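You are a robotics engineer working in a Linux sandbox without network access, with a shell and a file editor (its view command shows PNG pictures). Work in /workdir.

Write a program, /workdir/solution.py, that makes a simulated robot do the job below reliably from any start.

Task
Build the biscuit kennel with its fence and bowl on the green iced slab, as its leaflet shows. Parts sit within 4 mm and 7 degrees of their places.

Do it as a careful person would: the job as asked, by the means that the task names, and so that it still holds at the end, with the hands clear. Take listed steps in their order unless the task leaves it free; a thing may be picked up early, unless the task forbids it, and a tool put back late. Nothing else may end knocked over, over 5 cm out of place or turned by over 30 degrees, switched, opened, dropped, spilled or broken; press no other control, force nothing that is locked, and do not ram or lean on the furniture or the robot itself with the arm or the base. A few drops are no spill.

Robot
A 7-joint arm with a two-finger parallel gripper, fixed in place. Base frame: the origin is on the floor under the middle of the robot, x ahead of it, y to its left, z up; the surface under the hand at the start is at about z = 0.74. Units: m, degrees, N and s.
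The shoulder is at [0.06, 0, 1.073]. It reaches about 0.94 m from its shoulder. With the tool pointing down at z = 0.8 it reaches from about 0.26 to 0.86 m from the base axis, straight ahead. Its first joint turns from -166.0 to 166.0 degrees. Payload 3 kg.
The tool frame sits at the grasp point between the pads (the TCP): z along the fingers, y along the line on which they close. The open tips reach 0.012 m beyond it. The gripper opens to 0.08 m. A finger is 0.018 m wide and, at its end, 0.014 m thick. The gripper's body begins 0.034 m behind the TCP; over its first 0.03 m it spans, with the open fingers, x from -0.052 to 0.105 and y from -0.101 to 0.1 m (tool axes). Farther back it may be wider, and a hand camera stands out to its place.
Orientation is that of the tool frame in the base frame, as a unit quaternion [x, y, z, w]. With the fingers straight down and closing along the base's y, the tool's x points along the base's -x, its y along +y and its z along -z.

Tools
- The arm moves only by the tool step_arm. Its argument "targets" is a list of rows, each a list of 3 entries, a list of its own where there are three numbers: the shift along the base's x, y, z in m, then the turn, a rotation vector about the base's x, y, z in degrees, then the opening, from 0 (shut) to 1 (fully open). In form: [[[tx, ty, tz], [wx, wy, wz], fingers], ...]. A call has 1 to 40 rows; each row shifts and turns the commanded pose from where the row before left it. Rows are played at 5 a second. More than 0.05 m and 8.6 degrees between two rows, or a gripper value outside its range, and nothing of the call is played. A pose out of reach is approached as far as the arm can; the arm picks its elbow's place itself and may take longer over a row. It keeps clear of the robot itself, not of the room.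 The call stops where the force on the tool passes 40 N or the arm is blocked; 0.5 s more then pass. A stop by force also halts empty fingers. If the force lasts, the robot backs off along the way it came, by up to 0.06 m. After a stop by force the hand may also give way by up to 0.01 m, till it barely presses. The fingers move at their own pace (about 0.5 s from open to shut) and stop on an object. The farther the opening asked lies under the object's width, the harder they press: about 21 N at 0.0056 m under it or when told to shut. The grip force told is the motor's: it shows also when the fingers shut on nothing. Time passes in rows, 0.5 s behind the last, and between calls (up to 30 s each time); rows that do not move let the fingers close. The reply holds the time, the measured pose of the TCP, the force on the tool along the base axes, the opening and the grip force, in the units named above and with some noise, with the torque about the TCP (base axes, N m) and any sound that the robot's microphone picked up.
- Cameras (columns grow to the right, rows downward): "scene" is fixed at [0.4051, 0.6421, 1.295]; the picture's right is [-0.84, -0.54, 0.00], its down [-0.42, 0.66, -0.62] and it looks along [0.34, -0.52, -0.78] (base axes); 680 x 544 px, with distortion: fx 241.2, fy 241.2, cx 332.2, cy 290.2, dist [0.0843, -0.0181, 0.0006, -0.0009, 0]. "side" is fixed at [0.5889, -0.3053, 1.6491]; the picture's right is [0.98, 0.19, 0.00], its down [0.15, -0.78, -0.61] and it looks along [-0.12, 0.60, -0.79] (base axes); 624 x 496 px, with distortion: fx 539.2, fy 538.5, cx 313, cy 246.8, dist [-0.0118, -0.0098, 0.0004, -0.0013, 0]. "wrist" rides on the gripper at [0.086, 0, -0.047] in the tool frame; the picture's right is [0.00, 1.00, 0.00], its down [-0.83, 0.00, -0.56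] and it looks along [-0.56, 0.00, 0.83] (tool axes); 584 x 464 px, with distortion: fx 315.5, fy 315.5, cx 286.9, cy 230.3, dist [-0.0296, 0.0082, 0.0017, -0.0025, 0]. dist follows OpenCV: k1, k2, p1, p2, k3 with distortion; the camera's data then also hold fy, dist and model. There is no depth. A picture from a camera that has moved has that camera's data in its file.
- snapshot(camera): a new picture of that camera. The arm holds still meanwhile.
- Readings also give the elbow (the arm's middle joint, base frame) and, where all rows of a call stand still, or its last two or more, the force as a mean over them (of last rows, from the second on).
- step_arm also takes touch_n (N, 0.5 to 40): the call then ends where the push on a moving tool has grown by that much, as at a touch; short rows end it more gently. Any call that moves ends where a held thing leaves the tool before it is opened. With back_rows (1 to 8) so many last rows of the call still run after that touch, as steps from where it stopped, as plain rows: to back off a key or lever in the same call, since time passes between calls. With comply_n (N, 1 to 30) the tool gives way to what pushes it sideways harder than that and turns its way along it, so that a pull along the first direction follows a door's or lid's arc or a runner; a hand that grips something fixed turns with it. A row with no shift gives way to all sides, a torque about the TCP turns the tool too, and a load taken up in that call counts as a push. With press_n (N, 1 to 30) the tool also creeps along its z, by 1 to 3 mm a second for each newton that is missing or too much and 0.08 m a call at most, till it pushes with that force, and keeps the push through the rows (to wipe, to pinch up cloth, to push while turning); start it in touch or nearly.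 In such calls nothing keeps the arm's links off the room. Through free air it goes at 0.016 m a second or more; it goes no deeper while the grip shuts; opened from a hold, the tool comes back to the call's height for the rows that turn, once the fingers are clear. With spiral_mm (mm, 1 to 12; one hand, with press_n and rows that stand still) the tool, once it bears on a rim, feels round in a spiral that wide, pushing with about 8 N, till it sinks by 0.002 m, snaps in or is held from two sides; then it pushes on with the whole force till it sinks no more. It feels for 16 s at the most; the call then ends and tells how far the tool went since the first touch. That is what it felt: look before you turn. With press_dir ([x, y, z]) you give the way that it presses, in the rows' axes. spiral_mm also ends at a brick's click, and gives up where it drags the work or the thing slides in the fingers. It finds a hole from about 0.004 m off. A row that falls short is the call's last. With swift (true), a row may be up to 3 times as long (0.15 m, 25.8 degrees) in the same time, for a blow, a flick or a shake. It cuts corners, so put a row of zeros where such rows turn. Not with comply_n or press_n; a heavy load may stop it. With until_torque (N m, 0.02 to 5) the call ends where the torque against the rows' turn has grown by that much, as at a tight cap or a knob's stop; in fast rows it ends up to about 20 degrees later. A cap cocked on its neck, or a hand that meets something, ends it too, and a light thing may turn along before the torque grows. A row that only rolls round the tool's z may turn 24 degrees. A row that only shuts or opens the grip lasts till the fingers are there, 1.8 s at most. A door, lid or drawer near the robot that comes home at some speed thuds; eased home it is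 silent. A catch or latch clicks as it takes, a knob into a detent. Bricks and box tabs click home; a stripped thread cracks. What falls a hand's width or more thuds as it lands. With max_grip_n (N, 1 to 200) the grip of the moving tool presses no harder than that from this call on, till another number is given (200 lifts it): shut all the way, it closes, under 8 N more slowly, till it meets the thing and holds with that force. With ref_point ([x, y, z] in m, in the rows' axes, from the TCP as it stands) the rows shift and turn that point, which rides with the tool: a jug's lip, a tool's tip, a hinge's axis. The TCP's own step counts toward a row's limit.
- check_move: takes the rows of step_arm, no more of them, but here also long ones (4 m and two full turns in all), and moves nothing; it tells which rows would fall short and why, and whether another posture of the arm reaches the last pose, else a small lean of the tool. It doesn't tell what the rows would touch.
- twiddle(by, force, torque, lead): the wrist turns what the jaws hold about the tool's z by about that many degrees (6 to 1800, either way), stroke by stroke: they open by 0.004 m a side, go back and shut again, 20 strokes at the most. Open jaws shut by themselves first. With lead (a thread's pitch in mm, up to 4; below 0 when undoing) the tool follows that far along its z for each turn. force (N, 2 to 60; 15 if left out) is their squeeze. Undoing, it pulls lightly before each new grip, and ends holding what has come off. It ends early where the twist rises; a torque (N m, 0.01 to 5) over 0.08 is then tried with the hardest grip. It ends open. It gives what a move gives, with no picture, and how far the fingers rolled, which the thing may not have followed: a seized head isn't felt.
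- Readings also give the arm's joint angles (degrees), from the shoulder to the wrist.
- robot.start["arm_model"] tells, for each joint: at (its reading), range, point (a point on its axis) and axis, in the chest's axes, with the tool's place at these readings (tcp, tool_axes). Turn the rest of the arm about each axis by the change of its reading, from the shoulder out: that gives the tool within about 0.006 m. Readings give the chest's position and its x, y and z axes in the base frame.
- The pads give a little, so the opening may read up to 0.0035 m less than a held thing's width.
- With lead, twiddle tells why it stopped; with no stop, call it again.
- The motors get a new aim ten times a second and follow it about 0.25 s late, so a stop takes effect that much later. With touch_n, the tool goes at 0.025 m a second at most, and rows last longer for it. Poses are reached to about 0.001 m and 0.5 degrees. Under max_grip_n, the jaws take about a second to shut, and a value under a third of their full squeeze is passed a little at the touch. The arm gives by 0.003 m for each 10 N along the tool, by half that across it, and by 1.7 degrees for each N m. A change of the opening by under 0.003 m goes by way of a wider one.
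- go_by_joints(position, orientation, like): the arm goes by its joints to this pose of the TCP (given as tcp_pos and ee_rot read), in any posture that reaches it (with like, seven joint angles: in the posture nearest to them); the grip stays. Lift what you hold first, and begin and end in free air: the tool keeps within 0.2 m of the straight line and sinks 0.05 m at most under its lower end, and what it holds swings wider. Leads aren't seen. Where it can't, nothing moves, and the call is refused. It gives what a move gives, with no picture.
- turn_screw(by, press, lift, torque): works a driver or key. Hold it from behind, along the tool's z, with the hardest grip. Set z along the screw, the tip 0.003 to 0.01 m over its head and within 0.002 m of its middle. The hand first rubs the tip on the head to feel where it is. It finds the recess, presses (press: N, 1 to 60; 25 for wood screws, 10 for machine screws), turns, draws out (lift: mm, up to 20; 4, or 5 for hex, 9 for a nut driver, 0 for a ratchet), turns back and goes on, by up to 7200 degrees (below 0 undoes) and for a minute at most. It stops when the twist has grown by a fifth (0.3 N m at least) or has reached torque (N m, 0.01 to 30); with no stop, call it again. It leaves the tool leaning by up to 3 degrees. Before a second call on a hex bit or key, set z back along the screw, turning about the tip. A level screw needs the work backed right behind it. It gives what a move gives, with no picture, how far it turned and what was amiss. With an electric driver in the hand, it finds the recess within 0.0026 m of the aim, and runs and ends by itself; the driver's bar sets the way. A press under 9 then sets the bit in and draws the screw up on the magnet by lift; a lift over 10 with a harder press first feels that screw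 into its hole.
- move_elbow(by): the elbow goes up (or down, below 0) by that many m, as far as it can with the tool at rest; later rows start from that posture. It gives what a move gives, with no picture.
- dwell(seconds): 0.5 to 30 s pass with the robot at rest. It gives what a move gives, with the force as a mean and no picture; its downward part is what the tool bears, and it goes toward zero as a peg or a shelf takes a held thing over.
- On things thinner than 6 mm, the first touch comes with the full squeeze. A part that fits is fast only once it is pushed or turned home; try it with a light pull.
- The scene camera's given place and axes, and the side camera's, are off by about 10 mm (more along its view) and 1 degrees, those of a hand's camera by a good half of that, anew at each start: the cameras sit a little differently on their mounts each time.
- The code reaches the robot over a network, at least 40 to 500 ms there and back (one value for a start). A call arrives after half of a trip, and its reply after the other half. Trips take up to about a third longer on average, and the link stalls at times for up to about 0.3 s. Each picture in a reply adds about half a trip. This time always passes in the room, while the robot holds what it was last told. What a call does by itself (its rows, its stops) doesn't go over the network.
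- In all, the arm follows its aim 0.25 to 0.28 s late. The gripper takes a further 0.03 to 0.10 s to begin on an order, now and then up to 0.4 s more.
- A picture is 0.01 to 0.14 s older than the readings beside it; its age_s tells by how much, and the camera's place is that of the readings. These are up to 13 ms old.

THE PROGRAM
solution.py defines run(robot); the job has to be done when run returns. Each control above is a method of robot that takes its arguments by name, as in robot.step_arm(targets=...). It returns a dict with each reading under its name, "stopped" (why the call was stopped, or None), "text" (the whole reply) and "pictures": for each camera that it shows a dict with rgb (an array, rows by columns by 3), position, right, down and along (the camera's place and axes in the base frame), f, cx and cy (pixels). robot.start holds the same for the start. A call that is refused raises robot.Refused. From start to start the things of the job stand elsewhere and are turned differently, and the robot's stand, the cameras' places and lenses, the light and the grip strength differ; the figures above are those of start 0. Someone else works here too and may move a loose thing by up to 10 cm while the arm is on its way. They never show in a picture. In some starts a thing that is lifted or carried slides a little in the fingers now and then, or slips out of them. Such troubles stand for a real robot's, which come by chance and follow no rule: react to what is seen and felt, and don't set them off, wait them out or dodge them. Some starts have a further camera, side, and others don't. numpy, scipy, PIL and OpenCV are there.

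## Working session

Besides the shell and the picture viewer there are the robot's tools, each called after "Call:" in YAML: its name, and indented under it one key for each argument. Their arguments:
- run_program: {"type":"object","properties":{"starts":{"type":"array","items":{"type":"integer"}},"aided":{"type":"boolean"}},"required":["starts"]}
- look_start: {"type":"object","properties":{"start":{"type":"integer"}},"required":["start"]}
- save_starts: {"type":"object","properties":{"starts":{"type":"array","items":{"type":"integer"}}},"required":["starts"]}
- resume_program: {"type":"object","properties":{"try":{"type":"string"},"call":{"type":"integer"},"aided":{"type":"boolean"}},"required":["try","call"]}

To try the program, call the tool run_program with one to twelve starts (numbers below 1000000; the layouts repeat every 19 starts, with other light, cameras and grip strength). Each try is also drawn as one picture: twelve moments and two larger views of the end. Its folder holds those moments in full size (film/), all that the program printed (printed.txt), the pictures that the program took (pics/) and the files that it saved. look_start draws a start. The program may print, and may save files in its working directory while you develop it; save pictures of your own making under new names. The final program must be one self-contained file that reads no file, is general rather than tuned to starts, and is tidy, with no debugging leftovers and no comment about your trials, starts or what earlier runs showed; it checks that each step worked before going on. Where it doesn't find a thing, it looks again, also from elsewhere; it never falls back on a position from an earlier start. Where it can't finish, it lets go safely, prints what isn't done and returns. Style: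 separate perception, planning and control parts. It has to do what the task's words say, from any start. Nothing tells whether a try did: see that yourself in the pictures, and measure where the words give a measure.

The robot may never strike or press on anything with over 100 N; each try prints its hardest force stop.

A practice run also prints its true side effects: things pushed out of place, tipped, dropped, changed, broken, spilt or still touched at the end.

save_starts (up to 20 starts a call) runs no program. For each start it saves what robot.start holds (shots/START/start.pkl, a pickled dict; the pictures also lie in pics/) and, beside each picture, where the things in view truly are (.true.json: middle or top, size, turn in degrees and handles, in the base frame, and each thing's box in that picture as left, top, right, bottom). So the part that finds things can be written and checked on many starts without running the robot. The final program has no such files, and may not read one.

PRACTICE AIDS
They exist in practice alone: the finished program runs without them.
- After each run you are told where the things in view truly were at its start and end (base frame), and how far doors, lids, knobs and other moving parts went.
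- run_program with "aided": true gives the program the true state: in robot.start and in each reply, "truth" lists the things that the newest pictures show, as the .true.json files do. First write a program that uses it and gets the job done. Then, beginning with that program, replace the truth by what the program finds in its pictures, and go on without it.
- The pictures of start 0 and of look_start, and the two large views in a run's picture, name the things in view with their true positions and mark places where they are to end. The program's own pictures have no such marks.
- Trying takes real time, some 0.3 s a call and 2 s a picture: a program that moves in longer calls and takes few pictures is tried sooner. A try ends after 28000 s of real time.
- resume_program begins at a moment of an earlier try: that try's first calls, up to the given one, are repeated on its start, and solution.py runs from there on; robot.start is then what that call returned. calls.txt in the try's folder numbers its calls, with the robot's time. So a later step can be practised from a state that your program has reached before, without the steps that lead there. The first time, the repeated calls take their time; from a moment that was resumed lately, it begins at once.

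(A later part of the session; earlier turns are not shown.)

Call:
run_program:
  starts: [112,113,114,115,116,117,118,122]
  aided: true

```text
start 112: the program ran to its end; ended at 1210 s after 487 calls; force stops 0; side effects: none; picture: runs/020_start112/film.png
truly, at the start (base frame, m): closed biscuit gable middle [0.525, 0.698, 0.799], turned -45.0 degrees; biscuit doorway gable middle [0.472, 0.645, 0.799], turned -45.0 degrees; biscuit side wall middle [0.419, 0.592, 0.78], turned -45.0 degrees; biscuit side wall middle [0.366, 0.539, 0.78], turned -45.0 degrees; dark biscuit roof middle [0.847, 0.334, 0.761], turned -45.0 degrees; dark biscuit roof middle [0.914, 0.231, 0.761], turned -102.0 degrees; red striped ridge stick middle [0.808, 0.217, 0.763], turned 45.0 degrees; green striped fence post middle [0.567, 0.601, 0.774], turned -154.0 degrees; green striped fence post middle [0.363, 0.599, 0.774], turned -42.0 degrees; green striped fence post middle [0.491, 0.673, 0.774], turned 100.0 degrees; green striped fence post middle [0.837, 0.133, 0.774], turned 144.0 degrees; pink wafer rail middle [0.769, 0.178, 0.76], turned -45.0 degrees; pink wafer rail middle [0.73, 0.139, 0.76], turned -45.0 degrees; little carob bowl middle [0.485, 0.358, 0.758], turned 100.0 degrees
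truly, at the end (base frame, m): closed biscuit gable middle [0.671, 0.532, 0.817], turned 135.0 degrees; biscuit doorway gable middle [0.614, 0.475, 0.817], turned -45.0 degrees; biscuit side wall middle [0.67, 0.476, 0.798], turned -135.0 degrees; biscuit side wall middle [0.614, 0.532, 0.798], turned -135.0 degrees; dark biscuit roof middle [0.616, 0.528, 0.857], turned -45.0 degrees; dark biscuit roof middle [0.666, 0.477, 0.857], turned 135.0 degrees; red striped ridge stick middle [0.642, 0.503, 0.873], turned -45.0 degrees; green striped fence post middle [0.648, 0.394, 0.792], turned -4.0 degrees; green striped fence post middle [0.796, 0.429, 0.792], turned 94.0 degrees; green striped fence post middle [0.739, 0.372, 0.792], turned 115.0 degrees; green striped fence post middle [0.705, 0.338, 0.792], turned -159.0 degrees; pink wafer rail middle [0.768, 0.401, 0.805], turned 45.0 degrees; pink wafer rail middle [0.677, 0.366, 0.805], turned 136.0 degrees; little carob bowl middle [0.732, 0.433, 0.776], turned 113.0 degrees; iced lawn slab middle [0.674, 0.465, 0.763], turned -45.0 degrees; white baking board middle [0.635, 0.425, 0.751], turned -45.0 degrees

start 113: the program ran to its end; ended at 1294 s after 502 calls; force stops 0; side effects: none; picture: runs/020_start113/film.png
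truly, at the start (base frame, m): closed biscuit gable middle [0.49, 0.592, 0.799], turned -45.0 degrees; biscuit doorway gable middle [0.437, 0.539, 0.799], turned -45.0 degrees; biscuit side wall middle [0.384, 0.486, 0.78], turned -45.0 degrees; biscuit side wall middle [0.331, 0.433, 0.78], turned -45.0 degrees; dark biscuit roof middle [0.812, 0.228, 0.761], turned -45.0 degrees; dark biscuit roof middle [0.886, 0.153, 0.761], turned -45.0 degrees; red striped ridge stick middle [0.772, 0.111, 0.763], turned 45.0 degrees; green striped fence post middle [0.38, 0.611, 0.774], turned 162.0 degrees; green striped fence post middle [0.456, 0.443, 0.774], turned -134.0 degrees; green striped fence post middle [0.252, 0.404, 0.765], turned -104.0 degrees; green striped fence post middle [0.501, 0.516, 0.774], turned 74.0 degrees; pink wafer rail middle [0.734, 0.072, 0.76], turned -45.0 degrees; pink wafer rail middle [0.695, 0.033, 0.76], turned -45.0 degrees; little carob bowl middle [0.489, 0.174, 0.75], turned -161.0 degrees; white baking board middle [0.6, 0.32, 0.751], turned -45.0 degrees
truly, at the end (base frame, m): closed biscuit gable middle [0.635, 0.425, 0.817], turned -45.0 degrees; biscuit doorway gable middle [0.578, 0.369, 0.817], turned -45.0 degrees; biscuit side wall middle [0.635, 0.369, 0.798], turned -135.0 degrees; biscuit side wall middle [0.578, 0.426, 0.798], turned -135.0 degrees; dark biscuit roof middle [0.579, 0.421, 0.856], turned 135.0 degrees; dark biscuit roof middle [0.631, 0.372, 0.856], turned -45.0 degrees; red striped ridge stick middle [0.606, 0.397, 0.873], turned 135.0 degrees; green striped fence post middle [0.703, 0.266, 0.792], turned 149.0 degrees; green striped fence post middle [0.76, 0.322, 0.792], turned -164.0 degrees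; green striped fence post middle [0.669, 0.232, 0.792], turned -128.0 degrees; green striped fence post middle [0.613, 0.288, 0.792], turned -166.0 degrees; pink wafer rail middle [0.732, 0.293, 0.805], turned 45.0 degrees; pink wafer rail middle [0.642, 0.259, 0.805], turned 136.0 degrees; little carob bowl middle [0.696, 0.326, 0.776], turned -160.0 degrees; iced lawn slab middle [0.638, 0.359, 0.763], turned -45.0 degrees; white baking board middle [0.6, 0.32, 0.751], turned -45.0 degrees

start 114: the program ran to its end; ended at 4202 s after 1797 calls; force stops 0; side effects: kennel post4 on the floor; picture: runs/020_start114/film.png
truly, at the start (base frame, m): closed biscuit gable middle [0.419, 0.592, 0.799], turned -45.0 degrees; biscuit doorway gable middle [0.366, 0.539, 0.799], turned -45.0 degrees; biscuit side wall middle [0.313, 0.486, 0.78], turned -45.0 degrees; biscuit side wall middle [0.26, 0.433, 0.78], turned -45.0 degrees; dark biscuit roof middle [0.741, 0.228, 0.761], turned -45.0 degrees; dark biscuit roof middle [0.838, 0.157, 0.761], turned -134.0 degrees; red striped ridge stick middle [0.702, 0.111, 0.763], turned 45.0 degrees; green striped fence post middle [0.384, 0.197, 0.765], turned 127.0 degrees; green striped fence post middle [0.321, 0.282, 0.765], turned -143.0 degrees; green striped fence post middle [0.506, 0.149, 0.774], turned 91.0 degrees; green striped fence post middle [0.441, 0.159, 0.765], turned -148.0 degrees; pink wafer rail middle [0.663, 0.072, 0.76], turned -45.0 degrees; pink wafer rail middle [0.624, 0.033, 0.76], turned -45.0 degrees; little carob bowl middle [0.373, 0.251, 0.758], turned -179.0 degrees
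truly, at the end (base frame, m): closed biscuit gable middle [0.564, 0.425, 0.817], turned -45.0 degrees; biscuit doorway gable middle [0.508, 0.369, 0.817], turned -45.0 degrees; biscuit side wall middle [0.507, 0.425, 0.798], turned 45.0 degrees; biscuit side wall middle [0.564, 0.369, 0.798], turned -135.0 degrees; dark biscuit roof middle [0.51, 0.422, 0.857], turned -45.0 degrees; dark biscuit roof middle [0.561, 0.372, 0.857], turned -45.0 degrees; red striped ridge stick middle [0.536, 0.397, 0.873], turned -45.0 degrees; green striped fence post middle [0.542, 0.288, 0.792], turned 97.0 degrees; green striped fence post middle [0.599, 0.231, 0.792], turned 157.0 degrees; green striped fence post middle [0.632, 0.265, 0.792], turned 79.0 degrees; green striped fence post middle [0.306, 0.089, 0.007], turned -70.0 degrees; pink wafer rail middle [0.663, 0.072, 0.76], turned -45.0 degrees; pink wafer rail middle [0.624, 0.033, 0.76], turned -45.0 degrees; little carob bowl middle [0.625, 0.326, 0.776], turned 164.0 degrees; iced lawn slab middle [0.568, 0.359, 0.763], turned -45.0 degrees; white baking board middle [0.529, 0.32, 0.751], turned -45.0 degrees

start 115: the program ran to its end; ended at 2220 s after 879 calls; force stops 0; side effects: none; picture: runs/020_start115/film.png
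truly, at the start (base frame, m): closed biscuit gable middle [0.455, 0.556, 0.799], turned -45.0 degrees; biscuit doorway gable middle [0.402, 0.503, 0.799], turned -45.0 degrees; biscuit side wall middle [0.349, 0.45, 0.78], turned -45.0 degrees; biscuit side wall middle [0.296, 0.397, 0.78], turned -45.0 degrees; dark biscuit roof middle [0.776, 0.192, 0.761], turned -45.0 degrees; dark biscuit roof middle [0.851, 0.118, 0.761], turned -45.0 degrees; red striped ridge stick middle [0.737, 0.075, 0.763], turned 45.0 degrees; green striped fence post middle [0.583, 0.069, 0.774], turned -40.0 degrees; green striped fence post middle [0.417, 0.424, 0.774], turned 151.0 degrees; green striped fence post middle [0.491, 0.09, 0.765], turned -81.0 degrees; green striped fence post middle [0.453, 0.288, 0.774], turned 88.0 degrees; pink wafer rail middle [0.699, 0.037, 0.76], turned -45.0 degrees; pink wafer rail middle [0.66, -0.002, 0.76], turned -45.0 degrees; little carob bowl middle [0.406, 0.182, 0.75], turned 107.0 degrees; white baking board middle [0.564, 0.284, 0.751], turned -45.0 degrees; iced lawn slab middle [0.603, 0.323, 0.763], turned -45.0 degrees
truly, at the end (base frame, m): closed biscuit gable middle [0.6, 0.39, 0.817], turned -45.0 degrees; biscuit doorway gable middle [0.543, 0.334, 0.817], turned -45.0 degrees; biscuit side wall middle [0.723, -0.066, 0.807], turned 8.0 degrees; biscuit side wall middle [0.6, 0.333, 0.798], turned -135.0 degrees; dark biscuit roof middle [0.776, 0.192, 0.761], turned -45.0 degrees; dark biscuit roof middle [0.851, 0.118, 0.761], turned -45.0 degrees; red striped ridge stick middle [0.737, 0.075, 0.763], turned 45.0 degrees; green striped fence post middle [0.583, 0.069, 0.774], turned -40.0 degrees; green striped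 fence post middle [0.417, 0.424, 0.774], turned 151.0 degrees; green striped fence post middle [0.491, 0.09, 0.765], turned -81.0 degrees; green striped fence post middle [0.453, 0.289, 0.774], turned 88.0 degrees; pink wafer rail middle [0.699, 0.037, 0.76], turned -45.0 degrees; pink wafer rail middle [0.66, -0.002, 0.76], turned -45.0 degrees; little carob bowl middle [0.406, 0.182, 0.75], turned 107.0 degrees

start 116: the program ran to its end; ended at 1051 s after 427 calls; force stops 0; side effects: none; picture: runs/020_start116/film.png
truly, at the start (base frame, m): closed biscuit gable middle [0.454, 0.698, 0.799], turned -45.0 degrees; biscuit doorway gable middle [0.401, 0.645, 0.799], turned -45.0 degrees; biscuit side wall middle [0.348, 0.592, 0.78], turned -45.0 degrees; biscuit side wall middle [0.295, 0.539, 0.78], turned -45.0 degrees; dark biscuit roof middle [0.776, 0.334, 0.761], turned -45.0 degrees; dark biscuit roof middle [0.87, 0.22, 0.761], turned 91.0 degrees; red striped ridge stick middle [0.737, 0.217, 0.763], turned 45.0 degrees; green striped fence post middle [0.43, 0.313, 0.765], turned -135.0 degrees; green striped fence post middle [0.179, 0.555, 0.765], turned 140.0 degrees; green striped fence post middle [0.643, 0.246, 0.774], turned -176.0 degrees; green striped fence post middle [0.295, 0.501, 0.774], turned 127.0 degrees; pink wafer rail middle [0.699, 0.178, 0.76], turned -45.0 degrees; pink wafer rail middle [0.66, 0.14, 0.76], turned -45.0 degrees; little carob bowl middle [0.503, 0.267, 0.758], turned 7.0 degrees
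truly, at the end (base frame, m): closed biscuit gable middle [0.6, 0.531, 0.817], turned -45.0 degrees; biscuit doorway gable middle [0.543, 0.475, 0.817], turned -45.0 degrees; biscuit side wall middle [0.6, 0.475, 0.798], turned -135.0 degrees; biscuit side wall middle [0.543, 0.532, 0.798], turned -135.0 degrees; dark biscuit roof middle [0.546, 0.529, 0.857], turned -45.0 degrees; dark biscuit roof middle [0.597, 0.478, 0.857], turned 135.0 degrees; red striped ridge stick middle [0.572, 0.503, 0.873], turned -45.0 degrees; green striped fence post middle [0.634, 0.337, 0.792], turned -119.0 degrees; green striped fence post middle [0.724, 0.428, 0.792], turned 95.0 degrees; green striped fence post middle [0.577, 0.394, 0.792], turned -146.0 degrees; green striped fence post middle [0.668, 0.371, 0.792], turned 132.0 degrees; pink wafer rail middle [0.696, 0.4, 0.805], turned 45.0 degrees; pink wafer rail middle [0.606, 0.365, 0.805], turned 135.0 degrees; little carob bowl middle [0.661, 0.432, 0.776], turned 41.0 degrees; iced lawn slab middle [0.603, 0.465, 0.763], turned -45.0 degrees; white baking board middle [0.564, 0.426, 0.751], turned -45.0 degrees

start 117: the program ran to its end; ended at 3641 s after 1216 calls; force stops 0; side effects: none; picture: runs/020_start117/film.png
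truly, at the start (base frame, m): closed biscuit gable middle [0.454, 0.557, 0.799], turned -45.0 degrees; biscuit doorway gable middle [0.401, 0.504, 0.799], turned -45.0 degrees; biscuit side wall middle [0.348, 0.451, 0.78], turned -45.0 degrees; biscuit side wall middle [0.295, 0.398, 0.78], turned -45.0 degrees; dark biscuit roof middle [0.776, 0.193, 0.761], turned -45.0 degrees; dark biscuit roof middle [0.841, 0.094, 0.761], turned 145.0 degrees; red striped ridge stick middle [0.737, 0.076, 0.763], turned 45.0 degrees; green striped fence post middle [0.507, 0.472, 0.774], turned 48.0 degrees; green striped fence post middle [0.439, 0.155, 0.765], turned 159.0 degrees; green striped fence post middle [0.459, 0.121, 0.765], turned -119.0 degrees; green striped fence post middle [0.337, 0.287, 0.774], turned 161.0 degrees; pink wafer rail middle [0.699, 0.037, 0.76], turned -45.0 degrees; pink wafer rail middle [0.66, -0.002, 0.76], turned -45.0 degrees; little carob bowl middle [0.573, 0.084, 0.758], turned -98.0 degrees
truly, at the end (base frame, m): closed biscuit gable middle [0.598, 0.389, 0.817], turned -45.0 degrees; biscuit doorway gable middle [0.541, 0.333, 0.817], turned -45.0 degrees; biscuit side wall middle [0.597, 0.333, 0.798], turned -135.0 degrees; biscuit side wall middle [0.541, 0.389, 0.798], turned -135.0 degrees; dark biscuit roof middle [0.544, 0.387, 0.857], turned -45.0 degrees; dark biscuit roof middle [0.595, 0.336, 0.857], turned 135.0 degrees; red striped ridge stick middle [0.57, 0.361, 0.873], turned -45.0 degrees; green striped fence post middle [0.722, 0.286, 0.792], turned 0.0 degrees; green striped fence post middle [0.666, 0.229, 0.792], turned 106.0 degrees; green striped fence post middle [0.576, 0.252, 0.792], turned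 -165.0 degrees; green striped fence post middle [0.632, 0.195, 0.792], turned 86.0 degrees; pink wafer rail middle [0.695, 0.258, 0.805], turned 45.0 degrees; pink wafer rail middle [0.605, 0.224, 0.805], turned 135.0 degrees; little carob bowl middle [0.659, 0.291, 0.776], turned 7.0 degrees; iced lawn slab middle [0.601, 0.323, 0.763], turned -45.0 degrees; white baking board middle [0.564, 0.284, 0.751], turned -45.0 degrees

start 118: the program ran to its end; ended at 1417 s after 557 calls; force stops 0; side effects: none; picture: runs/020_start118/film.png
truly, at the start (base frame, m): closed biscuit gable middle [0.525, 0.627, 0.799], turned -45.0 degrees; biscuit doorway gable middle [0.472, 0.574, 0.799], turned -45.0 degrees; biscuit side wall middle [0.419, 0.521, 0.78], turned -45.0 degrees; biscuit side wall middle [0.366, 0.468, 0.78], turned -45.0 degrees; dark biscuit roof middle [0.847, 0.263, 0.761], turned -45.0 degrees; dark biscuit roof middle [0.921, 0.189, 0.761], turned -45.0 degrees; red striped ridge stick middle [0.808, 0.146, 0.763], turned 45.0 degrees; green striped fence post middle [0.582, 0.196, 0.774], turned 165.0 degrees; green striped fence post middle [0.634, 0.24, 0.774], turned -134.0 degrees; green striped fence post middle [0.503, 0.612, 0.774], turned -103.0 degrees; green striped fence post middle [0.791, 0.288, 0.774], turned -156.0 degrees; pink wafer rail middle [0.769, 0.107, 0.76], turned -45.0 degrees; pink wafer rail middle [0.73, 0.069, 0.76], turned -45.0 degrees; little carob bowl middle [0.665, 0.15, 0.758], turned 84.0 degrees
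truly, at the end (base frame, m): closed biscuit gable middle [0.671, 0.461, 0.817], turned -45.0 degrees; biscuit doorway gable middle [0.614, 0.404, 0.817], turned -45.0 degrees; biscuit side wall middle [0.67, 0.405, 0.798], turned -135.0 degrees; biscuit side wall middle [0.613, 0.461, 0.798], turned -135.0 degrees; dark biscuit roof middle [0.617, 0.458, 0.857], turned 135.0 degrees; dark biscuit roof middle [0.668, 0.407, 0.857], turned -45.0 degrees; red striped ridge stick middle [0.643, 0.433, 0.873], turned 135.0 degrees; green striped fence post middle [0.649, 0.324, 0.792], turned -165.0 degrees; green striped fence post middle [0.797, 0.358, 0.792], turned 91.0 degrees; green striped fence post middle [0.74, 0.301, 0.792], turned -91.0 degrees; green striped fence post middle [0.706, 0.267, 0.792], turned -51.0 degrees; pink wafer rail middle [0.769, 0.33, 0.805], turned 45.0 degrees; pink wafer rail middle [0.679, 0.295, 0.805], turned 135.0 degrees; little carob bowl middle [0.732, 0.361, 0.776], turned 126.0 degrees; iced lawn slab middle [0.675, 0.394, 0.763], turned -45.0 degrees; white baking board middle [0.635, 0.355, 0.751], turned -45.0 degrees

start 122: the program ran to its end; ended at 1327 s after 351 calls; force stops 0; side effects: none; picture: runs/020_start122/film.png
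truly, at the start (base frame, m): closed biscuit gable middle [0.384, 0.627, 0.799], turned -45.0 degrees; biscuit doorway gable middle [0.331, 0.574, 0.799], turned -45.0 degrees; biscuit side wall middle [0.278, 0.521, 0.78], turned -45.0 degrees; biscuit side wall middle [0.225, 0.468, 0.78], turned -45.0 degrees; dark biscuit roof middle [0.706, 0.263, 0.761], turned -45.0 degrees; dark biscuit roof middle [0.78, 0.189, 0.761], turned -45.0 degrees; red striped ridge stick middle [0.666, 0.146, 0.763], turned 45.0 degrees; green striped fence post middle [0.323, 0.441, 0.774], turned -153.0 degrees; green striped fence post middle [0.19, 0.443, 0.774], turned -102.0 degrees; green striped fence post middle [0.322, 0.299, 0.774], turned 24.0 degrees; green striped fence post middle [0.287, 0.403, 0.774], turned -43.0 degrees; pink wafer rail middle [0.628, 0.107, 0.76], turned -45.0 degrees; pink wafer rail middle [0.589, 0.069, 0.76], turned -45.0 degrees; little carob bowl middle [0.424, 0.268, 0.759], turned -5.0 degrees; white baking board middle [0.494, 0.355, 0.751], turned -45.0 degrees; iced lawn slab middle [0.532, 0.394, 0.763], turned -45.0 degrees
truly, at the end (base frame, m): closed biscuit gable middle [0.529, 0.461, 0.817], turned -45.0 degrees; biscuit doorway gable middle [0.472, 0.405, 0.817], turned -45.0 degrees; biscuit side wall middle [0.529, 0.404, 0.798], turned -136.0 degrees; biscuit side wall middle [0.472, 0.461, 0.798], turned -135.0 degrees; dark biscuit roof middle [0.475, 0.458, 0.857], turned -45.0 degrees; dark biscuit roof middle [0.526, 0.408, 0.857], turned -45.0 degrees; red striped ridge stick middle [0.586, 0.315, 0.773], turned -45.0 degrees; green striped fence post middle [0.323, 0.441, 0.774], turned -154.0 degrees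; green striped fence post middle [0.19, 0.443, 0.774], turned -102.0 degrees; green striped fence post middle [0.322, 0.299, 0.774], turned 24.0 degrees; green striped fence post middle [0.287, 0.403, 0.774], turned -43.0 degrees; pink wafer rail middle [0.628, 0.107, 0.76], turned -45.0 degrees; pink wafer rail middle [0.589, 0.069, 0.76], turned -45.0 degrees; little carob bowl middle [0.424, 0.268, 0.759], turned -6.0 degrees; iced lawn slab middle [0.532, 0.394, 0.763], turned -45.0 degrees; white baking board middle [0.494, 0.355, 0.751], turned -45.0 degrees
```

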